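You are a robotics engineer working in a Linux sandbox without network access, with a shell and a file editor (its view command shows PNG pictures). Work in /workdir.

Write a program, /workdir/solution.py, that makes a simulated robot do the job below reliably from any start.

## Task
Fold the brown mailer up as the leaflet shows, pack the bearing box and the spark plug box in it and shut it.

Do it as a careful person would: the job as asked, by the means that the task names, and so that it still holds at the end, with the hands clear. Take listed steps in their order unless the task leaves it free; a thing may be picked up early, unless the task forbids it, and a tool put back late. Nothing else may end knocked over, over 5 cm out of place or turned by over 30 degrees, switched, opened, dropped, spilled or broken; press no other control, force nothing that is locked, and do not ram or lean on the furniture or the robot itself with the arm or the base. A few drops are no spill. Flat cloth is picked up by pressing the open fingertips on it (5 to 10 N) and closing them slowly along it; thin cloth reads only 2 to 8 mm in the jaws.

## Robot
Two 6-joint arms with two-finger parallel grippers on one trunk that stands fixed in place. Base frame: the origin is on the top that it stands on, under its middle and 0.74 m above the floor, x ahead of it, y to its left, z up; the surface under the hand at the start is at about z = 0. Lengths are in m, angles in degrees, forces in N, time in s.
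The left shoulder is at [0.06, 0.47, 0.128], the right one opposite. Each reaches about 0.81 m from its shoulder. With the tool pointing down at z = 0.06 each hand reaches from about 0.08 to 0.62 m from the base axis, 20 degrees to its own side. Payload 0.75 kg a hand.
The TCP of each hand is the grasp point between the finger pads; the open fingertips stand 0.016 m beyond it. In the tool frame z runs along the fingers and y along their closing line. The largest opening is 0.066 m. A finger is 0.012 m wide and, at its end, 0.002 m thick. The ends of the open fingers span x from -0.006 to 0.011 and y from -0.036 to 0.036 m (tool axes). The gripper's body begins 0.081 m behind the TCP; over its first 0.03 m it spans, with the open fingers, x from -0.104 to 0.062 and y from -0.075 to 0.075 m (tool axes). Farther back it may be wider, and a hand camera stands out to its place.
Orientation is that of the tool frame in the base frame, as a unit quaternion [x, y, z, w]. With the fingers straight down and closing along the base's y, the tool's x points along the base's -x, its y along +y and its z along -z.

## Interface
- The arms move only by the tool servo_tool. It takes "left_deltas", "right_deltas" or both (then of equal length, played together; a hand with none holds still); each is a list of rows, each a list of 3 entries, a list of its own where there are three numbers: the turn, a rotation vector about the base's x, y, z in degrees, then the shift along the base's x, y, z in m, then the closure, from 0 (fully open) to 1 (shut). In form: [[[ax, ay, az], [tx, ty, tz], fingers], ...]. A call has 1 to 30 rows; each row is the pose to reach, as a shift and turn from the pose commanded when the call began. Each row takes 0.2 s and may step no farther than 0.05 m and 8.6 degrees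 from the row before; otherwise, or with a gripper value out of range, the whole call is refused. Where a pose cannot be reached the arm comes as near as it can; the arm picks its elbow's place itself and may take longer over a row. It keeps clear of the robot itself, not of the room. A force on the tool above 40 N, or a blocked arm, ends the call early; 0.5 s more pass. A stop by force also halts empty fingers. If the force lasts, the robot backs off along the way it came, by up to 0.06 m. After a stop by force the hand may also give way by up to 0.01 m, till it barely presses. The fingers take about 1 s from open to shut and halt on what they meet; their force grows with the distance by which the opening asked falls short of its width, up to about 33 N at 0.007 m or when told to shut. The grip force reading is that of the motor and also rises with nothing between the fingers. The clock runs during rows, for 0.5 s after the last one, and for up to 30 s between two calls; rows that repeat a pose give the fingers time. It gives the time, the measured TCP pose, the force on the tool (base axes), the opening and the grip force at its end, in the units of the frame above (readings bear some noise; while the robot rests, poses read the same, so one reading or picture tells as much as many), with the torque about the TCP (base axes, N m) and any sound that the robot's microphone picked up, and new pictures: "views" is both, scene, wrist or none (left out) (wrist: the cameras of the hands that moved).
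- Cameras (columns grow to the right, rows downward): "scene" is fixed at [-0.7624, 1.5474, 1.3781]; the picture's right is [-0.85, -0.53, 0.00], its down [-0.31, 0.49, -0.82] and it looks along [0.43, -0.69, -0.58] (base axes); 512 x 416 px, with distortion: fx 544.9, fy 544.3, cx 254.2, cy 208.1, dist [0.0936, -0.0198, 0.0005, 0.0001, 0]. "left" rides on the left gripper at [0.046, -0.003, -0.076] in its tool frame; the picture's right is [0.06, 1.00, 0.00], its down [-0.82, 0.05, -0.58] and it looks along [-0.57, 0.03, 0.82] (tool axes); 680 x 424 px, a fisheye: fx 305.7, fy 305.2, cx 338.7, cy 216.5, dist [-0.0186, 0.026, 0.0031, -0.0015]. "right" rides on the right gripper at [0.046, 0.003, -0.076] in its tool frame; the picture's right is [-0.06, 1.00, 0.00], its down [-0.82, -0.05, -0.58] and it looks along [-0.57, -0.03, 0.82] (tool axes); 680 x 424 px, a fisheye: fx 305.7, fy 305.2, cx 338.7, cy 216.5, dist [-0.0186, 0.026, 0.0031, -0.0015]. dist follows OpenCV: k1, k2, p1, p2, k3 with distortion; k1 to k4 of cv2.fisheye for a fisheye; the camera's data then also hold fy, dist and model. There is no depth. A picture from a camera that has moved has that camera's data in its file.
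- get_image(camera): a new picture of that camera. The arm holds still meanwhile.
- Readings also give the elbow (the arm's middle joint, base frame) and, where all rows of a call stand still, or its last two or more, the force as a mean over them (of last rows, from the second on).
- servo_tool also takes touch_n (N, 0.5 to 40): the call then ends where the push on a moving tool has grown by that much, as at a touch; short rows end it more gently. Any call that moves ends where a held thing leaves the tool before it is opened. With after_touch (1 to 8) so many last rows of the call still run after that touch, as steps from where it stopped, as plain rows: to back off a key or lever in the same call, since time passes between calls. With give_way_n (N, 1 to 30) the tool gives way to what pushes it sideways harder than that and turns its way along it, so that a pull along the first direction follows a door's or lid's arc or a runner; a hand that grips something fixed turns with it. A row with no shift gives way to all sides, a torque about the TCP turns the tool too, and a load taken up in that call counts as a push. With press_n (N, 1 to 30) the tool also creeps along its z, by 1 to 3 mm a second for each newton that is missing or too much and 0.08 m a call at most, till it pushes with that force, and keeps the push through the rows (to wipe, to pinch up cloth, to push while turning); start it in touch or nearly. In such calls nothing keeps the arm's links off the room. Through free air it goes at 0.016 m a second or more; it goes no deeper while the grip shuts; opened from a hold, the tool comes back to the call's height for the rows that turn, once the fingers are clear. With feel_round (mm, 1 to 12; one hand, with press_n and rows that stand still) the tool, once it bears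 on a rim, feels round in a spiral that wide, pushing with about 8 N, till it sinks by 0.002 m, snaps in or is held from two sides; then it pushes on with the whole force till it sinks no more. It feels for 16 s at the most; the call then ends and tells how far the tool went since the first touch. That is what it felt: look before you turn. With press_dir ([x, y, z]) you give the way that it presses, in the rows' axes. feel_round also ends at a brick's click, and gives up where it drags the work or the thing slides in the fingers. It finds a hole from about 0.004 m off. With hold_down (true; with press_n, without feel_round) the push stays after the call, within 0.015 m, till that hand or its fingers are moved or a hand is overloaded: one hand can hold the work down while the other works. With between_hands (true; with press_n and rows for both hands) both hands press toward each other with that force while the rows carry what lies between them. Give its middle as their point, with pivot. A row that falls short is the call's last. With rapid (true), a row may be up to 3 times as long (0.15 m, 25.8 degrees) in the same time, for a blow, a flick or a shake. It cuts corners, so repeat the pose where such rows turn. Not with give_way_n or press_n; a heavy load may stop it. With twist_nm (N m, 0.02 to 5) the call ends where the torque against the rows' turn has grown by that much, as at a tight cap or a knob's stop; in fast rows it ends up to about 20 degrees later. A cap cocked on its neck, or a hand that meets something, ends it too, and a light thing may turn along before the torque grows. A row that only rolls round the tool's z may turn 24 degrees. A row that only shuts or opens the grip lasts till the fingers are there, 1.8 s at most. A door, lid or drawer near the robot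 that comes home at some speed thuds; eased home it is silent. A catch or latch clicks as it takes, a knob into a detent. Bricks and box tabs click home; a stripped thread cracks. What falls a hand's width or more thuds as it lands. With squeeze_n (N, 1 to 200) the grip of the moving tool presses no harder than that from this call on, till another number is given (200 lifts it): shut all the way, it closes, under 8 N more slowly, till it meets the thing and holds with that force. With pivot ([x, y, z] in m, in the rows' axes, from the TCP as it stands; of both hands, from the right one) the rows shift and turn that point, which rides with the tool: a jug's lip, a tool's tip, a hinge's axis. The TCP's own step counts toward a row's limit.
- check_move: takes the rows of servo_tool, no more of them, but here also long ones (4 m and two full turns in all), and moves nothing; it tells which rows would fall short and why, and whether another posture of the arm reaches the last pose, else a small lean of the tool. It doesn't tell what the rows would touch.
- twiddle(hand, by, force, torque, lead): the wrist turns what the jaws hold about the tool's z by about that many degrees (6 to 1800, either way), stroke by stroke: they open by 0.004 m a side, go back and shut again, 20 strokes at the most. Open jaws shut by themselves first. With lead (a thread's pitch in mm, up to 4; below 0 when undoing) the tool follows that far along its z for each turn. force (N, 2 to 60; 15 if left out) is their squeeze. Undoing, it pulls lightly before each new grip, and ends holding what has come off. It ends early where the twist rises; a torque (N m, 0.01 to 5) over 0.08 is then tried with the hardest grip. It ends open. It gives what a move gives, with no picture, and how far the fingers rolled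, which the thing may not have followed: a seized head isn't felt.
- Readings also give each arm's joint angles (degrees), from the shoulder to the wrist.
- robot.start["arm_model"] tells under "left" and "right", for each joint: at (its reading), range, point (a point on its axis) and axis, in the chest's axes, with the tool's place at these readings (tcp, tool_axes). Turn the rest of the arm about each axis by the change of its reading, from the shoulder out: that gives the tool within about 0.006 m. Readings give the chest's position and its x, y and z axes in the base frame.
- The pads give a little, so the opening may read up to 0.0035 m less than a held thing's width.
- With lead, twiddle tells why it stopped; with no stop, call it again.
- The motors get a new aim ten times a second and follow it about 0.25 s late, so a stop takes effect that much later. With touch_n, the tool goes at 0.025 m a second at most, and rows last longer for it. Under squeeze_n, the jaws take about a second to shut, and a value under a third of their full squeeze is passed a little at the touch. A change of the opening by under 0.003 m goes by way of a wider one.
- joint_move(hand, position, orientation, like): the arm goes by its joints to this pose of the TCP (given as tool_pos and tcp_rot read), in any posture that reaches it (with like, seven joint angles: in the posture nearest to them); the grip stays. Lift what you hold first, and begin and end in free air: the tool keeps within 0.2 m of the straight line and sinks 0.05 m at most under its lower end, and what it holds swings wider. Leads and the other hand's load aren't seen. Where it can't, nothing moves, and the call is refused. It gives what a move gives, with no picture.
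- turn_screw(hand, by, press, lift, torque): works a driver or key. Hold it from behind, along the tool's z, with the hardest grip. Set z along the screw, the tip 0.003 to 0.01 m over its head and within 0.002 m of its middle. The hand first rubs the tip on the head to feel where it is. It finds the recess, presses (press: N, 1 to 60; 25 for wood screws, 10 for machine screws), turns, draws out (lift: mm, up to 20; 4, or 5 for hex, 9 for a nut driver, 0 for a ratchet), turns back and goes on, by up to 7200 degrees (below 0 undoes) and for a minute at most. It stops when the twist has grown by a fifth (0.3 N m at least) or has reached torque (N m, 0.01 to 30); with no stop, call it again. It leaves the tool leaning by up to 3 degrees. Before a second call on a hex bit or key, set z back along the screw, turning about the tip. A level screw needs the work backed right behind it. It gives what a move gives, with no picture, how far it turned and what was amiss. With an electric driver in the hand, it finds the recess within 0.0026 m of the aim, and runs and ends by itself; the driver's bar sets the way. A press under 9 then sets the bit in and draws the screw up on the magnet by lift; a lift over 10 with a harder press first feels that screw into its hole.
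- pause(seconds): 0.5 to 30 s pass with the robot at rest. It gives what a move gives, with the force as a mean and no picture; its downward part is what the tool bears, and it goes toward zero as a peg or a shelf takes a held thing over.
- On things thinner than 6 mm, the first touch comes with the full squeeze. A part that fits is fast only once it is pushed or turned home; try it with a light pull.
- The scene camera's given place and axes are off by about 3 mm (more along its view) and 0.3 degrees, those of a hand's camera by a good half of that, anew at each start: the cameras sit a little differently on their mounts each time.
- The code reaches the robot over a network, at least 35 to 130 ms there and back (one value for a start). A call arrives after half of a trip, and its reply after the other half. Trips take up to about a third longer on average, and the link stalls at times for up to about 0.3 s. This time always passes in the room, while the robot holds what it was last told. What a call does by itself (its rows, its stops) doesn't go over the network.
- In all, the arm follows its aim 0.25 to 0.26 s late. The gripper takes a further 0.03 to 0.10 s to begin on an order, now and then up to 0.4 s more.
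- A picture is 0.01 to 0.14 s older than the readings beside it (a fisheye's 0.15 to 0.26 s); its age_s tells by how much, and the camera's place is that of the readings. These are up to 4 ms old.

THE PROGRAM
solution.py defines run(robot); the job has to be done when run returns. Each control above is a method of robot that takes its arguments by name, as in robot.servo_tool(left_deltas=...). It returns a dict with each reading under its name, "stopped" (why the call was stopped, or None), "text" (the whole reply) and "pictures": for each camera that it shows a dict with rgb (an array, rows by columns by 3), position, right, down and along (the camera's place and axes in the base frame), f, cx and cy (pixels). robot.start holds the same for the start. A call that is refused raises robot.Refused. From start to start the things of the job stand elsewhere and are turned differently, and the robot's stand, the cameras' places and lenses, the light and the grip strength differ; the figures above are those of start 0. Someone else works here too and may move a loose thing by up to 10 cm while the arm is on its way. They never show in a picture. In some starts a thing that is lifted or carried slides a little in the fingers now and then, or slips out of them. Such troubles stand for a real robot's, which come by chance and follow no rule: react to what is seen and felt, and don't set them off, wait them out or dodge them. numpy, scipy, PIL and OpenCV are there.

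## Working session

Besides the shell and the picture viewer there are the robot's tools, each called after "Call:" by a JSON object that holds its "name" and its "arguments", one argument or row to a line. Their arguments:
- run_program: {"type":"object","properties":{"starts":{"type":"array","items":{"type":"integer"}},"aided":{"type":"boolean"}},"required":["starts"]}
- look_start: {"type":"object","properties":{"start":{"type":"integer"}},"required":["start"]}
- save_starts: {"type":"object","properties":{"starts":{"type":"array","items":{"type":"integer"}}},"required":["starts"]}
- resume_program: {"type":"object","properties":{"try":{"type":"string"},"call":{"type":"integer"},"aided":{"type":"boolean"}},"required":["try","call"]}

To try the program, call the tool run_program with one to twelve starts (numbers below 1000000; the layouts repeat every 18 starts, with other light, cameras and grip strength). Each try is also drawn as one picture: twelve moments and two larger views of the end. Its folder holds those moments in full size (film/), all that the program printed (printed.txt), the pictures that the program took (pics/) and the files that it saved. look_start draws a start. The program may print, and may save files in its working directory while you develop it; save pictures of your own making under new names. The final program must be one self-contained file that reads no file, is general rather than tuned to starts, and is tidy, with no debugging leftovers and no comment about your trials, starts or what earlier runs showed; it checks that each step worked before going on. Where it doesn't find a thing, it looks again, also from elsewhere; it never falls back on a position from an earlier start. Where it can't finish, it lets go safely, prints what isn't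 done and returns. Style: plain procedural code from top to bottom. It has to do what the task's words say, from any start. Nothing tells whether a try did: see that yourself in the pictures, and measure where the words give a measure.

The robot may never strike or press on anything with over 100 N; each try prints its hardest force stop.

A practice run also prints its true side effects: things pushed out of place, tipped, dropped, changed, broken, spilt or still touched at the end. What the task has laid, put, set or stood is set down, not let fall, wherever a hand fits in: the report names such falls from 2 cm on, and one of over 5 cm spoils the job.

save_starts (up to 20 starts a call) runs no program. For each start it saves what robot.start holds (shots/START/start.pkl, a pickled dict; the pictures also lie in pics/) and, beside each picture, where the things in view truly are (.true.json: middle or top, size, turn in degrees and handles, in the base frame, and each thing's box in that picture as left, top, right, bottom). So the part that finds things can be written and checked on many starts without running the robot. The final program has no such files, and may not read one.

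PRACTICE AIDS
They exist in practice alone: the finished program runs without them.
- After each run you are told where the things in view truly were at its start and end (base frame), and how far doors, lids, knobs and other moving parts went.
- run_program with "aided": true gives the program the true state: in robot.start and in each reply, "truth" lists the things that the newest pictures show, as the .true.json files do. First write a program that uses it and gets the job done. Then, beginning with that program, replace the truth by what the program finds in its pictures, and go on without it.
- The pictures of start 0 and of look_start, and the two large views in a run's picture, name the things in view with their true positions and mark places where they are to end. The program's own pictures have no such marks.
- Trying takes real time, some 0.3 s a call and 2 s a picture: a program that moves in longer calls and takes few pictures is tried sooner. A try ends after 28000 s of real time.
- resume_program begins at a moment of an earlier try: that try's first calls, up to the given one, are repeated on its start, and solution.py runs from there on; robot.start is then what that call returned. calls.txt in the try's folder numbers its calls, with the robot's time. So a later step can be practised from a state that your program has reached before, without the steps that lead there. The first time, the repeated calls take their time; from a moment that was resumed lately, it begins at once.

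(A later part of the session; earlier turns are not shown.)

```bash
cd /workdir; cat src/10_motion.py src/20_mailer.py
```

```text
import re
from functools import partial
from itertools import permutations

import numpy as np
import cv2
from scipy.optimize import minimize
from scipy.spatial.transform import Rotation

HANDS = ("left", "right")
JOINTS = [0, 1, 3, 4, 5, 6]                    # the third listed joint is rigid
FRICTION = np.radians([0.1, 0.7, 0.52, 0.2, 0.26, 0.2])      # half width of each joint's dead band
SOFTNESS = np.radians([0.37, 0.33, 0.23, 0.65, 0.65, 0.65])    # how far each joint gives for 1 N m
SAG = 0.35                                     # the share of its weight that an arm leaves to its joints' springs
OPEN_WIDTH = 0.066
TIP = 0.016                                    # fingertips beyond the TCP
X, Y, Z = np.eye(3)

S = {}                                         # what is known of the robot and the mailer


class Failed(Exception):
    """A step of the job could not be done."""


# ---------------------------------------------------------------- geometry

def unit(v):
    v = np.asarray(v, float)
    return v / np.linalg.norm(v)


def turn(vector):
    return cv2.Rodrigues(np.asarray(vector, float))[0]


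def turn_vector(R):
    return Rotation.from_matrix(R).as_rotvec()


def frame(R=np.eye(3), p=(0, 0, 0)):
    T = np.eye(4)
    T[:3, :3], T[:3, 3] = R, p
    return T


def inverse(T):
    return frame(T[:3, :3].T, -T[:3, :3].T @ T[:3, 3])


def apply(T, points):
    return np.asarray(points, float) @ T[:3, :3].T + T[:3, 3]


def hinge(axis, point, angle):
    R = turn(np.asarray(axis) * angle)
    return frame(R, point - R @ point)


def nudge(six):
    return frame(turn(six[:3]), six[3:])


def blend(A, B, t):
    """The pose part of the way from A to B, with the fingertips on a straight line."""
    R = turn(turn_vector(B[:3, :3] @ A[:3, :3].T) * t) @ A[:3, :3]
    tip = (1 - t) * apply(A, Z * TIP) + t * apply(B, Z * TIP)
    return frame(R, tip - R @ Z * TIP)


# ---------------------------------------------------------------- the arms

def forward(arm, q):
    """The tool's pose at joint angles q, and the joints' points and axes."""
    T, points, axes = np.eye(4), [], []
    for axis, point, angle in zip(arm["axes"], arm["points"], q - arm["at"]):
        points.append(apply(T, point))
        axes.append(T[:3, :3] @ axis)
        T = T @ hinge(axis, point, angle)
    return T @ arm["tool"], np.array(points), np.array(axes)


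def jacobian(T, points, axes):
    return np.vstack([np.cross(axes, T[:3, 3] - points).T, axes.T])


def weight_torques(T, points, axes):
    torques = np.zeros(6)
    for mass, place, count in ((0.8, 0.33 * points[1] + 0.67 * points[2], 2),
                               (0.75, 0.45 * points[2] + 0.55 * points[4], 3), (0.8, apply(T, -0.11 * Z), 6)):
        torques[:count] += (np.cross(axes, place - points) @ Z)[:count] * -9.81 * mass
    return torques


def solve_joints(arm, goal, q, calm=0.0):
    """Joint angles near q for the pose goal, and by how much (m) they miss it.
    With calm, the tool leans a little off rather than spin the forearm where the wrist is straight."""
    weight, begin = np.array([1, 1, 1, 0.1, 0.1, 0.1]), q
    stay = np.diag([0, 0, 0, calm, 0, 0]) ** 2
    tip = frame(p=Z * TIP)
    for _ in range(40):
        T, points, axes = forward(arm, q)
        T = T @ tip
        error = np.r_[(goal @ tip)[:3, 3] - T[:3, 3], turn_vector(goal[:3, :3] @ T[:3, :3].T)] * weight
        J = jacobian(T, points, axes) * weight[:, None]
        step = np.linalg.solve(J.T @ J + stay + 1e-6 * np.eye(6), J.T @ error + stay @ (begin - q))
        if np.abs(step).max() < 2e-5:
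            break
        q = np.clip(q + step * min(1, 0.3 / np.abs(step).max()), *arm["limits"])
    return q, max(np.linalg.norm(error[:3]), np.linalg.norm(error[3:]) / 4)


def read_pose(reply, hand):
    return frame(Rotation.from_quat(reply[hand + "_tcp_rot"]).as_matrix(), reply[hand + "_tool_pos"])


def camera_pose(picture):
    axes = np.column_stack([picture["right"], picture["down"], picture["along"]])
    return frame(Rotation.from_matrix(axes).as_matrix(), picture["position"])


def note_reading(reply):
    """Keep each arm's joint angles, and in free air the aim that they lag behind, which the force tells."""
    S["clicks"] = S.get("clicks", 0) + str(reply.get("heard")).count("click")
    S["reply"] = reply
    for hand in HANDS:
        arm = S[hand]
        q = np.radians(reply[hand + "_joint angles"])[JOINTS]
        arm["q"] = q = (q + solve_joints(arm, read_pose(reply, hand), q)[0]) / 2
        T, points, axes = forward(arm, q)
        torques = np.cross(axes, points[4] - points) @ reply[hand + "_contact_force"]
        torques[3:] = axes[3:] @ reply[hand + "_wrist_torque"]
        if not arm["touching"] and (np.abs(SOFTNESS * torques)[1:3] < 1.6 * FRICTION[1:3]).all():
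            arm["readings"] += 1
            seen = q - SOFTNESS * (torques + SAG * weight_torques(T, points, axes))
            arm["aim"] = arm["aim"] + (seen - arm["aim"]) / min(arm["readings"], 7)
        arm["opening"] = reply[hand + "_opening"]


def set_up_arms(robot):
    S["robot"] = robot
    chest = np.array(robot.start["chest position"])
    for hand in HANDS:
        model = robot.start["arm_model"][hand]
        tool = Rotation.from_matrix(np.array(model["tool_axes"]).T).as_matrix()
        limits = np.radians(model["range"])[JOINTS]
        limits[1, 0] = np.radians(-30)          # farther back the elbow may meet a wall
        picture = robot.start["pictures"][hand]
        S[hand] = dict(mount=inverse(read_pose(robot.start, hand)) @ camera_pose(picture),
                       at=np.radians(model["at"])[JOINTS], points=np.array(model["point"])[JOINTS] + chest,
                       axes=np.array([unit(model["axis"][j]) for j in JOINTS]),
                       tool=frame(tool, model["tcp"] + chest), limits=(limits[:, 0] + 0.02, limits[:, 1] - 0.02),
                       offset=np.zeros(6), asked=OPEN_WIDTH, touching=False, readings=0, balance=balance_for(picture["rgb"]),
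                       aim=np.radians(model["at"])[JOINTS])
    note_reading(robot.start)
    for hand in HANDS:
        start_afresh(hand)


def where(hand):
    """The tool's true pose: the read joint angles with their calibrated offsets."""
    arm = S[hand]
    return forward(arm, arm["q"] + arm["offset"])[0]


def start_afresh(hand):
    S[hand].update(goal=where(hand), force=np.zeros(3), wanted=S[hand]["q"], sprung=np.zeros(6))


def closure_for(opening):
    return float(np.clip(1 - opening / OPEN_WIDTH, 0, 1))


def plan_rows(hand, path):
    """Joint aims that bring the fingertips along a path of (pose, force that they exert).
    The aims lead by the joints' dead bands and by as much as the joints give under the force."""
    arm = S[hand]
    q, sprung, lead, aims = arm["wanted"], arm["sprung"], np.zeros(6), []
    for pose, force, _ in path:
        before = q + sprung
        true_q, short = solve_joints(arm, pose, q + arm["offset"], calm=0.015)
        if short > 0.004:
            raise Failed(f"the {hand} hand cannot reach {pose[:3, 3].round(3)}")
        T, points, axes = forward(arm, true_q)
        sag = SOFTNESS * SAG * weight_torques(T, points, axes)
        q, sprung = true_q - arm["offset"], SOFTNESS * (np.cross(axes, apply(pose, Z * TIP) - points) @ force)
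        pace = np.clip((q + sprung - before) / 0.0012, -1, 1)
        lead += np.abs(pace) * (np.sign(pace) * FRICTION - lead)
        aims.append(q + sprung - sag + lead)
    return aims + [aims[-1], aims[-1] - lead], dict(goal=pose, force=force, wanted=q, sprung=sprung)


def take_up_again(moved):
    """A stop makes both arms slack. Start from where they are, and let a hand that held the work press again."""
    holds = {hand: (S[hand]["goal"], S[hand]["force"]) for hand in HANDS if hand not in moved and S[hand]["force"].any()}
    for hand in HANDS:
        S[hand].update(aim=S[hand]["q"], readings=0)
        start_afresh(hand)
    for hand, hold in holds.items():
        move(hand, hold)


def play(paths, carrying=False, rest=0, **options):
    """Play the path of each hand in paths, one row for each of its points.
    Card that slides out from between the fingers stops a call; unless a thing is carried, the path goes on."""
    plans = {hand: plan_rows(hand, path) for hand, path in paths.items()}
    count = max(len(aims) for aims, _ in plans.values()) + rest
    for part in np.array_split(np.arange(count), int(np.ceil(count / 30))):
        rows = {}
        for hand, (aims, _) in plans.items():
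            arm, path = S[hand], paths[hand]
            begin = forward(arm, arm["aim"])[0]
            rows[hand + "_deltas"] = []
            for k in part:
                opening = path[min(k, len(path) - 1)][2]
                if abs(opening - arm["asked"]) > 0.0032 or k >= len(path) - 1:
                    arm["asked"] = opening
                T = forward(arm, aims[min(k, len(aims) - 1)])[0]
                rows[hand + "_deltas"].append([np.degrees(turn_vector(T[:3, :3] @ begin[:3, :3].T)).tolist(),
                                               (T[:3, 3] - begin[:3, 3]).tolist(), closure_for(arm["asked"])])
            arm["aim"] = aims[min(part[-1], len(aims) - 1)]
            arm["touching"] = carrying or path[min(part[-1], len(path) - 1)][1].any()
        reply = S["robot"].servo_tool(**rows, **{"views": "none", **options})
        note_reading(reply)
        trouble = reply["stopped"] or next((f"{key}: {reply[key]}" for key in reply if "out of reach" in key), None)
        if trouble:
            take_up_again(paths)
            if "left the tool" not in trouble or carrying:
                raise Failed(trouble)
            done = part[0] + int(re.search(r"row (\d+)", trouble).group(1))
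            remains = {hand: fill(hand, path[min(done, len(path) - 1):], 0.025) for hand, path in paths.items()}
            return play(remains, rest=rest, **options)
    for hand, (_, end) in plans.items():
        S[hand].update(end)


def fill(hand, stops, step, opening=None):
    """A path through stops, spaced by about step (m) or a matching turn.
    A stop is a pose, with the force that the fingertips exert there and the opening if these are given."""
    last, path = (S[hand]["goal"], S[hand]["force"], S[hand]["asked"] if opening is None else opening), []
    for stop in stops:
        stop = stop if isinstance(stop, tuple) else (stop, np.zeros(3))
        stop = (*stop, last[2])[:3]
        shift = np.linalg.norm(apply(stop[0], Z * TIP) - apply(last[0], Z * TIP))
        angle = np.degrees(np.linalg.norm(turn_vector(stop[0][:3, :3] @ last[0][:3, :3].T)))
        count = int(max(shift / step, angle / min(6.0, 2 + 300 * step), np.linalg.norm(stop[1] - last[1]) / 3) + 0.999) or 1
        path += [(blend(last[0], stop[0], t), last[1] * (1 - t) + stop[1] * t, last[2] * (1 - t) + stop[2] * t)
                 for t in np.arange(1, count + 1) / count]
        last = stop
    return path


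def move(hand, *stops, step=0.025, opening=None, **options):
    play({hand: fill(hand, stops, step, opening)}, **options)


def posture(hand, pose):
    """The true joint angles for a pose with the elbow and the wrist bent the usual way."""
    arm = S[hand]
    bearing = (pose[:3, 3] - arm["points"][0])[:2]
    home = (arm["tool"][:3, 3] - arm["points"][0])[:2]
    swing = (np.arctan2(*bearing[::-1]) - np.arctan2(*home[::-1])) * arm["axes"][0][2] + arm["at"][0]
    found = [solve_joints(arm, pose, np.array([swing, 0.3, 1.9, 0, 0.8, roll])) for roll in (0, -2.1, 2.1)]
    return min(found, key=lambda option: option[1] + 0.002 * (option[0][4] < 0) + 1e-4 * abs(option[0][3]))


def route(hand, pose, opening=None):
    """A path to a pose through free air, on which every joint turns evenly."""
    arm = S[hand]
    begin, (end, short) = arm["wanted"] + arm["offset"], posture(hand, pose)
    if short > 0.002:
        raise Failed(f"the {hand} hand cannot reach {pose[:3, 3].round(3)}")
    ways = np.linspace(begin, end, int(np.abs(end - begin).max() / 0.07) + 2)
    return fill(hand, [forward(arm, q)[0] for q in ways[1:]], 0.04, opening)


def travel(hand, pose, opening=None, **options):
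    play({hand: route(hand, pose, opening)}, **options)


def wait(seconds):
    note_reading(S["robot"].pause(seconds=seconds))


def miss(hand):
    """Where the fingertips are, from where they should be."""
    return apply(where(hand), Z * TIP) - apply(S[hand]["goal"], Z * TIP)


def settle(hand, **options):
    for _ in range(2):
        if np.linalg.norm(miss(hand)) < 0.0015:
            break
        S[hand]["wanted"] = S[hand]["q"]
        move(hand, S[hand]["goal"], **options)


def tool_pose(point, along, camera_side, grasp=(0, 0, TIP)):
    """The tool pointing along, its camera toward camera_side, and its point grasp at point."""
    z = unit(along)
    x = unit(camera_side - z * np.dot(camera_side, z))
    R = np.column_stack([x, np.cross(z, x), z])
    return frame(R, point - R @ grasp)


# ---------------------------------------------------------------- the mailer's shape
# Mailer frame (mm): origin under the middle of the base, u (x) to its right, v (y) toward the lid.

CARD = 3.0
MIDDLE = np.array([0, 0.04, 0])                # of the flat blank, in m
SIDE = {"left": -1, "right": 1}


def mirrored(half):
    return half + [(-u, v) for u, v in half[::-1] if u]


def list_panels():
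    """name: (parent, a point on the crease, the way out from the crease, outline when flat)."""
    panels = {
        "base": (None, (0, 0), (1, 0), mirrored([(93.3, -56.5), (93.3, 56.5)])),
        "front wall": ("base", (0, -56.5), (0, -1),
                       mirrored([(0, -109.5), (7, -112.5), (10, -119.5), (90, -119.5), (90, -56.5)])),
        "back wall": ("base", (0, 56.5), (0, 1), mirrored([(90, 56.5), (90, 119.6)])),
        "lid": ("back wall", (0, 119.6), (0, 1), mirrored([(82.1, 119.6), (82.1, 229.2)])),
        "tuck flap": ("lid", (0, 229.2), (0, 1),
                      mirrored([(77.5, 229.2), (77.5, 266), (75, 276), (68, 283), (58, 285.8)]))}
    ear = [(90, 59.5), (142.5, 60), (142.5, 101), (115.5, 116), (90, 117.5)]
    wing = [(82.1, 121), (86, 121), (95, 124), (108, 133), (122, 149), (136.5, 171), (136.5, 203), (82.1, 222)]
    inner = [(163.2, 54), (224.5, 51), (224.5, 41), (227, 39), (227, 21), (224.5, 19)]
    for side, s in SIDE.items():
        for name, parent, crease, outline in (
                ("front ear", "front wall", 90, [(u, -v) for u, v in ear]),
                ("back ear", "back wall", 90, ear),
                ("lid wing", "lid", 82.1, wing),
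                ("outer wall", "base", 93.3, [(93.3, -58), (156.3, -58), (156.3, 58), (93.3, 58)]),
                ("wall top", side + " outer wall", 156.3, [(156.3, -55), (163.2, -54), (163.2, 54), (156.3, 55)]),
                ("inner wall", side + " wall top", 163.2, [(u, -v) for u, v in inner] + inner[::-1])):
            panels[side + " " + name] = (parent, (s * crease, 0), (s, 0), [(s * u, v) for u, v in outline][::s])
    return panels


PANELS = list_panels()


def panel_frames(angles):
    """For each panel, the move (mm) from its place in the flat blank to its place at these angles (degrees)."""
    frames = {}
    for name, (parent, point, out, _) in PANELS.items():
        axis = np.array([out[1], -out[0], 0.0])
        bend = hinge(axis, np.array([*point, CARD / 2]), np.radians(angles.get(name, 0)))
        frames[name] = frames[parent] @ bend if parent else np.eye(4)
    return frames
```

```bash
cd /workdir; cat src/40_hands.py
```

```text
# ---------------------------------------------------------------- poses about the mailer (mm, degrees, its frame)

def other(hand):
    return HANDS[hand == "left"]


def pointing(hand, out, back, camera):
    """A tool pointing down whose body leans to the hand's own side and to the back.
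    Its camera stands at a bearing from that side toward the back."""
    s, bearing = SIDE[hand], np.radians(camera)
    along = [-s * np.tan(np.radians(out)), -np.tan(np.radians(back)), -1]
    return tool_pose(np.zeros(3), along, np.array([s * np.cos(bearing), np.sin(bearing), 0]))[:3, :3]


def facing(out, lean, camera, pitch=0):
    """A tool pointing down whose fingers close along out. It leans toward out and pitches away from its camera."""
    across = np.cross(Z, out)
    R = tool_pose(np.zeros(3), -out * np.tan(np.radians(lean)) - Z, across * np.sign(across @ camera))[:3, :3]
    return R @ turn(Y * np.radians(pitch))


def tip_at(point, R, toward=-Z, opening=0.0, base=None):
    """The pose whose fingertips reach just to this point in the direction toward."""
    half = np.array([5.75, opening * 500 + 2, 0])
    middle = np.asarray(point, float) - toward * (np.abs(toward @ R) @ half)
    return (S["M"] if base is None else base) @ frame(R, (middle - R @ [2.75, 0, 1000 * TIP]) / 1000)


def finger_at(point, R, side, opening):
    """The pose that has the end of the finger on this side at the point."""
    end = [2.75, np.sign(side @ R[:, 1]) * (opening * 500 + 1), 1000 * TIP]
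    return S["M"] @ frame(R, (np.asarray(point, float) - R @ end) / 1000)


def backed(pose, by):
    return pose @ frame(p=-Z * by / 1000)


def above(hand, pose, height):
    """This far (mm) back from a pose, and not so near the arm's own foot that the elbow must lean back."""
    pose = backed(pose, height)
    away = (pose[:3, 3] - S[hand]["points"][0]) * (1, 1, 0)
    return frame(p=unit(away) * max(0, 0.19 - np.linalg.norm(away)) * height / 100) @ pose


def raised(pose, by):
    return frame(p=Z * by / 1000) @ pose


def pushing(pose, force):
    """A stop at which the fingertips exert this force (N)."""
    return pose, S["M"][:3, :3] @ force


def flap_frame(flap, changes):
    """Where a flap lies when these angles differ from those last seen."""
    return panel_frames({**S["angles"], **changes})[flap]


def side_angles(hand, outer, top, inner):
    return {hand + " outer wall": outer, hand + " wall top": top, hand + " inner wall": inner}


def push_stop(flap, spot, changes, R, force, off=0):
    """The stop at which the shut fingertips push on a spot of a flap's outer face, or stand off it."""
    T = flap_frame(flap, changes)
    return pushing(tip_at(apply(T, [*spot, -off]), R, T[:3, 2]), T[:3, 2] * force)


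def finger_stop(flap, spot, changes, R, side, opening, force, off=0):
    """The stop at which one of the open fingers pushes on a spot of a flap's outer face, or stands off it."""
    T = flap_frame(flap, changes)
    return (*pushing(finger_at(apply(T, [*spot, -off]), R, side, opening), T[:3, 2] * force), opening)


def hook_stop(flap, edge, out, changes, R, force, depth=18):
    """The stop at which a finger reaches so deep under a flap's edge: on its pad, or with its end on the face."""
    T = flap_frame(flap, changes)
    way = R[:, 2] if R[:, 2] @ T[:3, 2] < 0 else T[:3, :3] @ -out
    return pushing(finger_at(apply(T, [*edge, 0]) + way * depth, R, out, 0.03), T[:3, 2] * force)


def wall_stop(hand, v, z, pitch, force=0, lean=0, opening=0.0095, u=94.8):
    """The stop at which the fingers straddle a side wall, the outer one at u, and press downward."""
    s = SIDE[hand]
    return pushing(finger_at((s * u, v, z), facing(s * X, lean, Y, pitch), s * X, opening), -Z * force)


def flap_grasp(hand, flap, spot, changes, slant):
    """The pose that has a flap of the lid between the fingers, which point toward the lid's crease and inward."""
    s, slant, T = SIDE[hand], np.radians(slant), flap_frame(flap, changes)
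    R = T[:3, :3] @ tool_pose(np.zeros(3), [-s * np.sin(slant), -np.cos(slant), 0], s * X)[:3, :3]
    return S["M"] @ frame(R, (apply(T, [*spot, CARD / 2]) - R @ [2.75, 0, 1000 * TIP]) / 1000)


# ---------------------------------------------------------------- holding the mailer and letting go

def hold_down(hand, point, R, force=18, opening=0.0):
    pose = tip_at(point, R, opening=opening)
    travel(hand, backed(pose, 100), opening)
    move(hand, backed(pose, 10), step=0.015)
    settle(hand)
    move(hand, pose, pushing(pose, -Z * force), step=0.003)


def hold_base(hand):
    hold_down(hand, (27 * SIDE[hand], 2, CARD), pointing(hand, 19, -18, 98))


def hold_flat_side(hand):
    hold_down(hand, (150 * SIDE[hand], 0, CARD), pointing(hand, 44, 0, 0), opening=0.064)


def let_go(hand, by=100):
    pose = S[hand]["goal"]
    play({hand: fill(hand, [pose, raised(pose, 8)], 0.004)})
    move(hand, backed(raised(pose, 8), by), step=0.02)


def hold_wall(hand):
    """Pinch this hand's finished side wall and press it on the bench."""
    pose = wall_stop(hand, -25, 44, 16)[0]
    travel(hand, raised(pose, 76), 0.04)
    move(hand, pose, step=0.012)
    settle(hand)
    move(hand, pose, opening=0.0, rest=4)
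    move(hand, pushing(pose, -Z * 10), step=0.003)


def release_wall(hand):
    pose = S[hand]["goal"]
    move(hand, pose)
    move(hand, pose, opening=0.035, rest=4)
    move(hand, raised(pose, 75), step=0.015)


def step_away(hand, way, by):
    move(hand, frame(p=S["M"][:3, :3] @ unit(way) * by / 1000) @ S[hand]["goal"], step=0.008)


def withdraw():
    """Slacken both hands, part their fingers and draw them back out of the work."""
    for hand in HANDS:
        start_afresh(hand)
    for hand in HANDS:
        for way in (partial(above, hand), raised):
            pose = raised(S[hand]["goal"], 4)
            try:
                move(hand, pose, step=0.002, opening=S[hand]["opening"])
                move(hand, pose, opening=min(max(S[hand]["opening"] + 0.01, 0.025), OPEN_WIDTH), rest=3)
                move(hand, way(pose, 110 if pose[2, 3] < 0.16 else 50 * (pose[2, 3] < 0.22)), step=0.012)
                break
            except Failed as trouble:
                print("drawing back:", trouble)
```

```bash
cd /workdir; sed -n 1,420p src/50_job.py
```

```text
# ---------------------------------------------------------------- moving the blank

SPOTS = [("inner wall", 175, 0), ("inner wall", 205, 0), ("back ear", 118, 85), ("front ear", 118, -85),
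         ("lid wing", 108, 180), ("tuck flap", 40, 258), ("front wall", 45, -92)]


def flat_spots():
    """Spots (m) to press on, where card still lies on the bench."""
    frames = panel_frames(S["angles"])
    spots = np.array([apply(frames[flap if flap in frames else f"{hand} {flap}"], (u * SIDE[hand], v, 0))
                      for flap, u, v in SPOTS for hand in HANDS])
    return spots[spots[:, 2] < 8] * (0.001, 0.001, 0)


def facing_away(x, y):
    """The mailer at this place with its lid away from the robot."""
    return frame(turn(-Z * np.pi / 2), (x, y, 0))


def off_by(goal):
    return (np.linalg.norm(apply(goal, MIDDLE) - apply(S["M"], MIDDLE)),
            turn_vector(goal[:3, :3] @ S["M"][:3, :3].T)[2])


def may_press(hand, points):
    """Whether a hand can press at these points, clear of the mast, its own foot and the other arm."""
    x, y = points[:, 0], -SIDE[hand] * points[:, 1]
    return ((y > np.interp(x, (0.17, 0.22), (0.085, -0.07))) & (-0.02 < x) & (x < 0.33)
            & (np.hypot(x, y) > 0.135) & (np.hypot(x - 0.06, y - 0.47) > 0.235))


def slide_blank(goal):
    """One stroke toward goal, with a fingertip of each hand pressed on the blank."""
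    distance, angle = off_by(goal)
    steps = [(t, 0) for t in np.linspace(0, 1, int(distance / 0.008) + 2)]
    steps += [(1, t) for t in np.linspace(0, 1, int(abs(angle) / 0.04) + 2)]
    begin, end = apply(S["M"], MIDDLE), apply(goal, MIDDLE)
    way = []
    for shift, swing in steps:
        R = turn(Z * angle * swing * 1.05) @ S["M"][:3, :3]
        way.append(frame(R, begin + (end - begin) * shift * 1.05 - R @ MIDDLE))
    options = []
    for left, right in permutations(np.array([apply(T, flat_spots()) for T in way]).swapaxes(0, 1), 2):
        fine = may_press("left", left) & may_press("right", right) & (left[:, 1] - right[:, 1] > 0.16)
        options.append(([*fine, False].index(False), -abs(np.linalg.norm(left[0] - right[0]) - 0.34), left, right))
    count, _, *tracks = max(options, key=lambda option: option[:2], default=(0, 0))
    if count < 2:
        raise Failed("the blank lies where the hands cannot move it")
    tracks = dict(zip(HANDS, tracks))

    def over(hand, k, height):
        return tip_at(Z * height, pointing(hand, 12, 0, 100), base=frame(goal[:3, :3], tracks[hand][k]))

    def go(rows, height, step, force=0):
        play({hand: fill(hand, [(over(hand, k, height), -Z * force) for k in rows], step) for hand in HANDS})

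    play({hand: route(hand, over(hand, 0, 60), 0.0) for hand in HANDS})
    go([0], 11, 0.012)
    go([0], CARD, 0.003, 6)
    go(range(count), CARD, 0.02, 6)
    go([count - 1], 15, 0.004)
    go([count - 1], 60, 0.02)
    S["M"] = way[count - 1]
    look()


def place(x, y):
    goal = facing_away(x, y)
    for _ in range(9):
        distance, angle = off_by(goal)
        if distance < 0.015 and abs(angle) < np.radians(5):
            return
        slide_blank(goal)
    raise Failed("the blank does not come to its place")


# ---------------------------------------------------------------- front and back walls, ears

def edge_stop(flap, edge, out, R, follow, angle, beyond, force):
    """The stop at which a finger's end meets a flap's cut edge. The tool turns by this share of the flap's angle."""
    T = panel_frames({flap: angle})[flap]
    R = panel_frames({flap: follow * angle})[flap][:3, :3] @ R
    return pushing(finger_at(apply(T, [*edge, 0] + out * (beyond + 1)), R, out, 0.03), T[:3, :3] @ force)


def prise_up(hand, flap, edge, out, R, follow, angle, push, lift):
    """Push a finger against a flat flap's cut edge and bend the flap up by friction.
    Each attempt feels for the edge at another height."""
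    S["prised"][flap] = attempt = S["prised"].get(flap, -1) + 1
    at = partial(edge_stop, flap, edge, out, R, follow)
    down = -Z * (2, 0, 4, -2)[attempt % 4]
    beside = at(0, 4.5, down)
    travel(hand, raised(beside[0], 70), 0.03)
    move(hand, raised(beside[0], 7), step=0.012)
    settle(hand)
    move(hand, beside, at(0, 0, down - out * 2), at(0, 0, down - out * push), step=0.002)
    move(hand, *[at(a, 0, Z * lift * min(1, a / 16) - out * push) for a in np.linspace(0, angle, 9)], step=0.003, rest=8)


def lift_edge(hand, flap, edge, out, R, follow, angle, push, lift):
    """Bend a flat flap up till a finger fits under its edge."""
    at = partial(edge_stop, flap, edge, out, R, follow)
    for attempt in range(5):
        if apply(flap_frame(flap, {}), [*edge, 0])[2] > 9:
            return
        if attempt == 4:
            raise Failed(f"the {flap} does not lift")
        prise_up(hand, flap, edge, out, R, follow, angle, push, lift)
        move(hand, at(0.7 * angle, 0, Z * lift / 2 - out * push), at(0.45 * angle, 0, -out * push / 2),
             at(0.45 * angle, 12, np.zeros(3)), step=0.004)
        move(hand, raised(S[hand]["goal"], 50), step=0.015)
        look({flap: 0.35 * angle}, [hand], (*np.multiply(edge, 0.7), 0))


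def reach_under(hand, edge, out, R, depth, opening):
    """Slide a finger along the bench to under a lifted edge."""
    def at(beyond, height):
        return finger_at([*edge, height] + out * beyond, R, out, opening)

    travel(hand, at(20, 70), opening)
    move(hand, at(20, 10), step=0.012)
    settle(hand)
    move(hand, at(16, 4), at(-depth, 4), step=0.005)


def start_back_wall():
    """Lift the lid by a corner, so that the blank can go farther out without meeting anything."""
    place(0.11, 0.05)
    hold_down("left", (8, 13, CARD), pointing("left", 19, -27, -88), 17)
    edge, out = (98, 216.5), unit([0.33, 0.944, 0])
    lift_edge("right", "lid", edge, out, facing(out, 15, X), 0.5, 40, 14, 2)
    R, spot = facing(out, 40, X), np.add(edge, -24 * out[:2])

    def at(wall, lid, force):
        return finger_stop("lid", spot, {"back wall": wall, "lid": lid}, R, out, 0.064, force)

    reach_under("right", edge, out, R, 24, 0.064)
    move("right", *[at(wall, 17, 3) for wall in (0, 15, 30, 45, 60, 70)], step=0.006)
    wait(5)
    move("right", at(50, 13, 1), at(30, 9, 0), step=0.008)
    step_away("right", out - 0.3 * Z, 40)
    move("right", raised(S["right"]["goal"], 60))
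    let_go("left")
    look({"back wall": 30, "lid": 14})


def raise_front_wall():
    place(0.21, 0.05)
    hold_down("right", (-26, 21, CARD), pointing("right", 22, 20, 96))
    edge, R = (-65, -119.5), facing(-Y, 38, X)
    lift_edge("left", "front wall", edge, -Y, facing(-Y, 28, X), 0, 48, 16, 5)

    def at(wall, force, depth=18):
        return hook_stop("front wall", edge, -Y, {"front wall": wall}, R, force, depth)

    begin = S["angles"]["front wall"]
    if begin < 30:
        reach_under("left", edge, -Y, R, 18, 0.03)
    else:
        travel("left", backed(at(begin - 15, 0)[0], 60), 0.03)
        move("left", at(begin - 15, 0), step=0.01)
    move("left", *[at(wall, 8) for wall in (40, 65, 90, 120, 150) if wall > begin], step=0.005)
    wait(12)
    move("left", at(120, 4), at(90, 0), at(65, 0), step=0.008)
    move("left", backed(S["left"]["goal"], 70))
    let_go("right")
    look({"front wall": 84})


def raise_back_wall():
    place(0.21, 0.05)
    hold_flat_side("right")
    upright, slanted = pointing("left", 20, 28, 86), pointing("left", 12, 32, 86)

    def drag(wall, lid, force, behind=8):
        T = flap_frame("lid", {"back wall": wall, "lid": lid})
        way = upright[:, 2] if upright[:, 2] @ T[:3, 2] < 0 else T[:3, :3] @ unit([0.33, -0.944, 0])
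        return pushing(tip_at(apply(T, [-104, 215, 0]) + way * 20 + Y * behind, upright, -Y), -Y * force)

    def on_lid(wall, lid, spot, R, force):
        return push_stop("lid", spot, {"back wall": wall, "lid": lid}, R, force)

    def on_wall(wall, force):
        return push_stop("back wall", (0, 110), {"back wall": wall}, slanted, force)

    wall, lid = S["angles"]["back wall"], S["angles"]["lid"]
    begin = drag(wall, lid, 0, 20)
    travel("left", backed(begin[0], 50), 0.0)
    move("left", begin, step=0.01)
    move("left", drag(wall + 2, lid + 8, 2), drag(max(wall + 4, 55), 26, 2), on_lid(80, 26, (-85, 190), upright, 2),
         on_lid(95, 18, (-50, 140), slanted, 3), on_wall(105, 5), on_wall(125, 5), on_wall(150, 7), step=0.007)
    wait(12)
    move("left", on_wall(130, 4), on_wall(110, 2), on_wall(90, 0), on_wall(70, 0), step=0.008)
    move("left", backed(S["left"]["goal"], 70))
    step_away("left", [-1, 0, 0.4], 170)
    let_go("right")
    look({"back wall": 86, "lid": 13})


def fold_ear(hand, end):
    place(0.25, 0)
    s, ear, wall = SIDE[hand], f"{hand} {end} ear", end + " wall"
    hold_base(other(hand))
    first, last = np.array(((52, 20, 89), (53, -24, 89)) if end == "back" else ((52, -15, 120), (48, 15, 80)))
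    begin, spot = S["angles"][ear], (127 * s, 74 if end == "back" else -74)

    def at(angle, force, off=0):
        R = pointing(hand, *first + (last - first) * np.clip((angle + 7) / 160, 0, 1))
        standing = np.interp(angle - begin, (0, 35), (S["angles"][wall], 85))
        return push_stop(ear, spot, {ear: angle, wall: standing}, R, force, off)

    travel(hand, backed(at(begin, 0, 14)[0], 70), 0.0)
    move(hand, at(begin, 0, 14), step=0.012)
    move(hand, *[at(angle, 3) for angle in np.linspace(begin + 7, 151, 11)], step=0.006)
    wait(5)
    move(hand, at(130, 1.5), at(110, 0), at(90, 0), at(72, 0), step=0.008)
    move(hand, backed(S[hand]["goal"], 80))
    let_go(other(hand))
    look({ear: 87, wall: 73})


def erect_wall(hand, end):
    """Folding the ears presses a wall outward: stand it up again."""
    s, wall, inward = SIDE[hand], end + " wall", -Y if end == "back" else Y
    hold_base(other(hand))
    R = pointing(hand, 50, 40, 100) if end == "back" else pointing(hand, 12, -32, -80)
    begin = min(S["angles"][wall], 75) - 20
    poses = [push_stop(wall, (75 * s, 97 if end == "back" else -100), {wall: a}, R, 0)[0] for a in np.linspace(begin, 93, 4)]
    beside = tip_at((200 * s, 50, 100), pointing(hand, 30, 10, 80))
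    approach = [beside, backed(poses[0], 70)] if end == "back" else [backed(poses[0], 70)]
    for pose in approach:
        travel(hand, pose, 0.0)
    move(hand, poses[0], step=0.012)
    move(hand, *poses[1:-1], pushing(poses[-1], inward * 3), step=0.005, rest=15)
    move(hand, *poses[::-1], step=0.008)
    for pose in approach[::-1]:
        travel(hand, pose)
    let_go(other(hand))
    look({wall: 86})


# ---------------------------------------------------------------- side walls

def hold_for_side(holder):
    if S["locked"][holder]:
        hold_wall(holder)
    else:
        hold_base(holder)


def release_for_side(holder):
    if S["locked"][holder]:
        release_wall(holder)
    else:
        let_go(holder)


def raise_side(hand):
    """Prise a flat side up by its edge, which brings the finger under it, and lift it on."""
    s, flap, edge = SIDE[hand], hand + " inner wall", (224.5 * SIDE[hand], 0)
    hold_for_side(other(hand))
    prise_up(hand, flap, edge, s * X, facing(s * X, 15, -Y, 7), -0.45, 50, 15, 4)

    def at(outer, rest, force):
        return hook_stop(flap, edge, s * X, side_angles(hand, outer, 0.2 * rest, 0.8 * rest), facing(s * X, 38, -Y, 5), force)

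    move(hand, at(12, 42, 3), at(30, 52, 3), at(50, 58, 3), at(70, 62, 3), step=0.006)
    wait(4)
    move(hand, at(55, 52, 1), at(40, 42, 0), at(25, 32, 0), step=0.008)
    move(hand, backed(S[hand]["goal"], 50), raised(backed(S[hand]["goal"], 80), 30), step=0.015)
    release_for_side(other(hand))
    look(side_angles(hand, 50, 3, 6))


def roll_side(hand):
    """With the inner of the open fingers, stand the side up and roll it over the ears."""
    s, flap = SIDE[hand], hand + " inner wall"

    def at(u, z, lean, pitch, force):
        return pushing(finger_at((s * u, -15, z), facing(s * X, lean, Y, pitch), -s * X, 0.04), -s * X * force)

    def on(top, inner, depth, force):
        return finger_stop(flap, (s * (163.2 + depth), -15), side_angles(hand, 90, top, inner),
                           facing(s * X, 15, Y, 12), -s * X, 0.04, force, 1)

    travel(hand, at(200, 120, 0, 0, 0)[0], 0.04)
    move(hand, at(200, 80, 0, 0, 0), at(150, 82, 5, 5, 2), at(105, 85, 12, 10, 3), step=0.008)
    for stop in (on(10, 30, 17, 6), on(20, 35, 17, 12), on(40, 35, 17, 13), on(65, 35, 17, 13), on(92, 35, 17, 13)):
        move(hand, stop, step=0.003)
    wait(3)
    move(hand, on(88, 42, 30, 7), on(88, 50, 38, 6), step=0.003)
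    move(hand, (*wall_stop(hand, -15, 25, 12, 0, 15, 0.033, 96), 0.033), step=0.003, rest=2)


def pinch_side(hand):
    """Shut the fingers low on the doubled wall, which draws its inner half upright."""
    def at(z, lean, opening):
        return (*wall_stop(hand, -15, z, 8, 3, lean, opening, 96), opening)

    move(hand, at(21, 8, 0.034), at(14, 0, 0.034), step=0.003)
    for lean, opening in ((-3, 0.026), (-4, 0.02), (-4, 0.015), (-2, 0.011)):
        move(hand, at(14, lean, opening), step=0.003, rest=2)
    move(hand, wall_stop(hand, -15, 14, 8), opening=0.022, rest=3)


def press_tabs_home(hand):
    """Pinch the doubled wall and push it down till both tabs have clicked into their slots."""
    high, low = wall_stop(hand, -15, 30, 8)[0], wall_stop(hand, -15, 26, 8)[0]
    for opening in (0.008, 0.007, 0.006, 0.007, 0.008):
        move(hand, high, step=0.005)
        move(hand, high, opening=opening, rest=4)
        move(hand, pushing(high, -Z * 10), pushing(low, -Z * 18), step=0.001, rest=3)
        move(hand, where(hand), step=0.004)
        move(hand, S[hand]["goal"], opening=0.022, rest=4)
        if S["clicks"] >= 2:
            break
    move(hand, high, opening=0.045, rest=3)
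    move(hand, raised(high, 90), step=0.012)


def lock_side(hand):
    s, holder = SIDE[hand], other(hand)
    bend(hand + " outer wall", 25, raise_side, hand)
    for end in ("front", "back"):
        if S["angles"][end + " wall"] < 83.5:  # else the ears' corners stand in the way
            erect_wall(holder, end)
    hold_for_side(holder)
    S["clicks"] = 0
    roll_side(hand)
    if not S["locked"][holder]:
        let_go(holder, 60)
        step_away(holder, [-s, -0.25, 0.1], 110)
        hold_flat_side(holder)
    pinch_side(hand)
    press_tabs_home(hand)
    release_for_side(holder)
    look(side_angles(hand, 90, 82, 97))
    S["locked"][hand] = S["clicks"] >= 2 and S["angles"][hand + " outer wall"] > 80


# ---------------------------------------------------------------- the two boxes

def box_grasp(T, pitch=12):
    """The grasp of a box that lies at T, with the camera toward the box's x."""
    return tip_at(Z * 4, facing(Y, 0, X, pitch), base=T)


def in_mailer(T):
    return np.abs(apply(inverse(S["M"]), T[:3, 3])[:2] / (0.09, 0.06)).max() < 1


def pick_up(name):
    """Grasp a box where it is seen from close by, and give the hand that has it."""
    size = BOXES[name]
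    for _ in range(4):
        T = S[name]
        hand = HANDS[int(T[1, 3] < 0)]
        camera = S["M"][:3, 1] if in_mailer(T) else S[hand]["points"][0] - T[:3, 3]
        turns = np.radians(np.arange(0, 360, 90 if size[0] == size[1] else 180))
        pose = box_grasp(max((T @ frame(turn(Z * a)) for a in turns), key=lambda T: T[:3, 0] @ camera))
        travel(hand, above(hand, pose, 100), OPEN_WIDTH, rest=1)
        look_at_box(name, hand)
        if np.linalg.norm(S[name][:3, 3] - T[:3, 3]) < 0.002 and abs(S[name][:3, 0] @ T[:3, 1]) < 0.05:
            break
    move(hand, backed(pose, 28), step=0.015, opening=min(size[1] + 0.02, OPEN_WIDTH))
    settle(hand)
    move(hand, pose, step=0.006)
    if miss(hand)[2] > 0.008:
        raise Failed(f"the fingers came down on the {name}")
    move(hand, pose, opening=size[1] - 0.008, rest=5)
    if abs(S[hand]["opening"] - size[1] + 0.001) > 0.004:
        raise Failed(f"the {name} is not between the fingers")
    return hand


def carry(name, goal_for, height):
    """Pick a box up, carry it at this height (mm) and set it down where goal_for puts it for the hand that has it."""
    hand = pick_up(name)
    begin, goal = S[hand]["goal"], goal_for(hand)
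    end = box_grasp(goal)
    move(hand, backed(begin, 16), above(hand, begin, height), step=0.012, carrying=True)
    if in_mailer(goal) and not in_mailer(begin):
        travel(hand, box_grasp(S["M"] @ frame(turn(Z * np.pi / 2), (0.19 * SIDE[hand], -0.03, height / 1000))), carrying=True)
    travel(hand, backed(end, height), carrying=True)
    move(hand, backed(end, 10), step=0.01, carrying=True)
    move(hand, end, (end, -Z * 3), step=0.003, carrying=True)
    move(hand, end, opening=BOXES[name][1] + 0.01, rest=4)
    move(hand, backed(end, 100), step=0.012)
    S[name] = goal
    move(hand, S[hand]["goal"], opening=OPEN_WIDTH, rest=3)
    look_at_box(name, hand)


def out_of_the_way(name):
    x, y, _ = box_corners(name, S[name]).T
    return (np.abs(y) > np.interp(x, (0, 0.08), (0.24, 0.295))).all()


def put_aside(name):
    carry(name, lambda hand: frame(turn(Z * np.pi), (0.21, -0.345 * SIDE[hand], 0)), 16)


def packed(name):
    u, v, _ = 1000 * apply(inverse(S["M"]), box_corners(name, S[name])).T
    return np.abs(u).max() < 76 and v.min() > -47 and v.max() < 60


def pack(name):
    def slot(hand):
        there = [apply(inverse(S["M"]), S[box][:3, 3])[0] for box in BOXES if box != name and packed(box)]
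        u = (-np.sign(there[0]) if there else SIDE[hand]) * (0.048 - BOXES[name][1] / 2)
        return S["M"] @ frame(turn(Z * np.pi / 2), (u, 0.004, CARD / 1000))

    carry(name, slot, 90)
    look()


# ---------------------------------------------------------------- the lid
```

```bash
cd /workdir; sed -n 420,600p src/50_job.py; cat src/35_look.py
```

```text
# ---------------------------------------------------------------- the lid

def bend_wing(hand):
    """Turn a wing between loosely shut fingers, which spares the lid's own crease."""
    wing, angles = hand + " lid wing", S["angles"]
    hold_wall(other(hand))

    def at(angle):
        lid = np.interp(angle - angles[wing], (0, 30), (angles["lid"], 84 - angles["back wall"]))
        return flap_grasp(hand, wing, (112 * SIDE[hand], 183), {"lid": lid, wing: angle}, 30)

    begin = at(angles[wing])
    travel(hand, backed(begin, 70), 0.04)
    move(hand, begin, step=0.012)
    settle(hand)
    move(hand, begin, opening=0.004, rest=4)
    move(hand, *[at(angle) for angle in np.linspace(angles[wing], 115, 8)], step=0.01)
    wait(3)
    move(hand, at(95), at(80), at(65), step=0.01, opening=0.012)
    move(hand, at(65), opening=0.03, rest=2)
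    move(hand, backed(at(65), 70), step=0.015)
    release_wall(other(hand))
    look({wing: 63, "lid": 10}, spot=(0, 30, 90))


def flatten_wing(hand):
    """Push a half-bent wing on and pinch it against the lid, so that it stays square."""
    s, wing, R = SIDE[hand], hand + " lid wing", pointing(hand, 55, 5, 0)
    hold_wall(other(hand))

    def at(angle, force=3, off=3):
        return finger_stop(wing, (120 * s, 175), {wing: angle}, R, -Y, 0.064, force, off)

    def pinch(opening):
        return finger_stop("lid", (46 * s, 172), {}, R, Y, opening, 0, 1)

    begin = S["angles"][wing]
    travel(hand, backed(at(begin, 0, 18)[0], 70), 0.064)
    move(hand, at(begin, 0, 18), step=0.012)
    move(hand, *[at(angle) for angle in np.linspace(begin, 125, 5)], step=0.006)
    move(hand, pinch(0.045), pinch(0.016), step=0.003, rest=4)
    wait(5)
    move(hand, pinch(0.064), step=0.005, rest=3)
    move(hand, backed(S[hand]["goal"], 90), step=0.012)
    release_wall(other(hand))
    look({wing: 95, "lid": 12}, spot=(0, 30, 90))


def hold_rim():
    hold_down("right", (91, -8, 66), pointing("right", 45, 0, 0), opening=0.06)


def bend_tuck():
    angles = S["angles"]
    hold_rim()

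    def at(angle):
        lid = np.interp(angle - angles["tuck flap"], (0, 60), (angles["lid"], 87 - angles["back wall"]))
        return flap_grasp("left", "tuck flap", (-20, 247), {"lid": lid, "tuck flap": angle}, 15)

    begin = at(angles["tuck flap"])
    travel("left", backed(begin, 70), 0.04)
    move("left", begin, step=0.012)
    settle("left")
    move("left", begin, opening=0.004, rest=4)
    move("left", *[at(angle) for angle in np.linspace(angles["tuck flap"], 100, 8)], step=0.01)
    wait(5)
    move("left", at(85), at(70), at(55), step=0.01, opening=0.012)
    move("left", at(55), opening=0.03, rest=2)
    move("left", backed(at(55), 60), step=0.015)
    let_go("right")
    look({"tuck flap": 47, "lid": 11}, spot=(0, 30, 110))


def shut_lid():
    """One finger keeps the tuck flap bent and leads it behind the front wall; the other then presses the lid down."""
    hold_rim()

    def leaning(front):
        return turn(X * np.radians(max(front, -25))) @ pointing("left", 25, 0, 0)

    def on_tuck(lid, tuck, force=3.3, depth=38, slant=45, off=2):
        return finger_stop("tuck flap", (20, 229.2 + depth), {"back wall": 84, "lid": lid, "tuck flap": tuck},
                           leaning(lid - 96 + slant), -Y, 0.056, force, off)

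    def on_lid(lid, front, force):
        return finger_stop("lid", (20, 184), {"back wall": 84, "lid": lid}, leaning(front), Y, 0.062, force, 2)

    lid, tuck = S["angles"]["lid"] + S["angles"]["back wall"] - 84, S["angles"]["tuck flap"]
    begin = on_tuck(lid, tuck, 0, 44, 55, 18)
    travel("left", raised(begin[0], 40), 0.056)
    move("left", begin, step=0.012)
    settle("left")
    move("left", on_tuck(lid + 3, tuck + 15, 2, 44, 52), on_tuck(lid + 11, max(80, tuck + 20), 3.3, 42, 48), step=0.004)
    for angle in np.linspace(min(lid + 15, 70), 76, 5):
        move("left", on_tuck(angle, 100), step=0.005)
    move("left", on_lid(80, 15, 4), on_lid(88, 5, 6), on_lid(96, 0, 8), on_lid(97, 0, 12), step=0.004)
    wait(3)
    move("left", on_lid(96, 0, 0), step=0.005)
    move("left", backed(S["left"]["goal"], 90), step=0.012)
    let_go("right")
    look({"lid": 97, "tuck flap": 82})


# ---------------------------------------------------------------- the job

def carry_out(what, done, step, *arguments):
    """Do a step till it is seen to be done."""
    for _ in range(4):
        if done():
            return
        try:
            step(*arguments)
        except Failed as trouble:
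            print(f"{what}: {trouble}")
            withdraw()
            look_at_all()
    if not done():
        raise Failed(what)


def bend(flap, least, step, *arguments):
    carry_out(f"fold the {flap}", lambda: S["angles"][flap] >= least, step, *arguments)


def do_job():
    calibrate()
    find_boxes()
    for name in BOXES:
        carry_out(f"move the {name} aside", lambda: out_of_the_way(name), put_aside, name)
    carry_out("turn the blank round", lambda: abs(off_by(facing_away(0.11, 0.05))[1]) < 0.25 and off_by(facing_away(0.13, 0.02))[0] < 0.07,
              place, 0.13, 0)
    bend("back wall", 20, start_back_wall)
    bend("front wall", 72, raise_front_wall)
    bend("back wall", 72, raise_back_wall)
    for hand in ("right", "left"):
        for end in ("back", "front"):
            bend(f"{hand} {end} ear", 72, fold_ear, hand, end)
    for hand in ("right", "left"):
        carry_out(f"lock the {hand} side", lambda: S["locked"][hand], lock_side, hand)
    for name in BOXES:
        carry_out(f"pack the {name}", lambda: packed(name), pack, name)
    for hand in ("right", "left"):
        bend(hand + " lid wing", 45, bend_wing, hand)
        bend(hand + " lid wing", 84, flatten_wing, hand)
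    bend("tuck flap", 38, bend_tuck)
    bend("lid", 88, shut_lid)


def run(robot):
    set_up_arms(robot)
    S.update(angles=dict.fromkeys(FLAPS, 0.0), locked=dict.fromkeys(HANDS, False), prised={})
    try:
        do_job()
        print("The mailer is folded, packed and shut.")
    except Failed as trouble:
        withdraw()
        print("Not done, with all that follows it:", trouble)


# ---------------------------------------------------------------- looking

EYE = (0.15, 0.23, 0.27)                       # for the left hand; the right one mirrors it
VIEWS = [(EYE, 0), ((0.27, 0.25, 0.3), 15), ((0.12, 0.2, 0.33), -20)]
CALIBRATION_EYES = [(EYE, 0), ((0.29, 0.21, 0.22), 25), ((0.2, 0.22, 0.17), -35), ((0.12, 0.2, 0.21), 40)]
BOX_VIEWS = [((0.13, 0.28, 0.3), (0.25, 0.3, 0)), ((0.22, 0.26, 0.3), (0.05, 0.28, 0)), (EYE, (0.25, 0.02, 0)),
             ((0.2, 0.38, 0.28), (0.3, 0.42, 0)), ((0.16, 0.2, 0.3), (0.02, 0.14, 0))]


def own_side(hand, point):
    return np.multiply(point, (1, -SIDE[hand], 1))


def viewing(hand, eye, target, roll=0):
    """The tool's pose when its camera looks from eye at target."""
    along = unit(target - eye)
    down = unit(Z - along * along[2])
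    R = np.column_stack([np.cross(down, along), down, along]) @ turn(Z * np.radians(roll) * SIDE[hand])
    return frame(R, eye) @ inverse(S[hand]["mount"])


def take_pictures(poses):
    play({hand: route(hand, pose, OPEN_WIDTH) for hand, pose in poses.items()}, rest=1)
    return [photograph(hand) for hand in poses]


def photograph(hand):
    picture = S["robot"].get_image(camera=hand)["pictures"][hand]
    return sort_pixels(dict(picture, camera=hand, q=S[hand]["q"], pose=where(hand) @ S[hand]["mount"]))


def look(expected=None, hands=HANDS, spot=(0, 10, 30)):
    """Measure where the mailer lies and how its flaps stand. Those in expected have just been moved to about these angles."""
    for eye, roll in VIEWS:
        target = apply(S["M"], np.divide(spot, 1000))
        pictures = take_pictures({hand: viewing(hand, own_side(hand, eye), target, roll) for hand in hands})
        if follow_mailer(pictures, expected or {}) or recover_mailer(pictures, expected or {}):
            return
    raise Failed("the mailer is not seen in any shape that it should have")


def look_at_all():
    look(dict(S["angles"]))


def calibrate():
    pictures = []
    for eye, roll in CALIBRATION_EYES:
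        target = apply(S["M"], MIDDLE) if pictures else np.array([0.16, 0, 0])
        pictures += take_pictures({hand: viewing(hand, own_side(hand, eye), target, roll) for hand in HANDS})
        if len(pictures) == 2:
            find_blank(pictures)
    for hand in HANDS:
        fit_mount(hand, [picture for picture in pictures if picture["camera"] == hand])
    fit_offsets([picture for picture in pictures if place_camera(picture)])
    return pictures


def find_boxes(names=BOXES):
    missing = list(names)
    for eye, target in BOX_VIEWS:
        pictures = take_pictures({hand: viewing(hand, own_side(hand, eye), own_side(hand, target)) for hand in HANDS})
        missing = [name for name in missing if not find_box(name, pictures)]
        if not missing:
            return
    raise Failed("find the " + " and the ".join(missing))


def look_at_box(name, hand):
    if not find_box(name, [photograph(hand)]):
        find_boxes([name])
```

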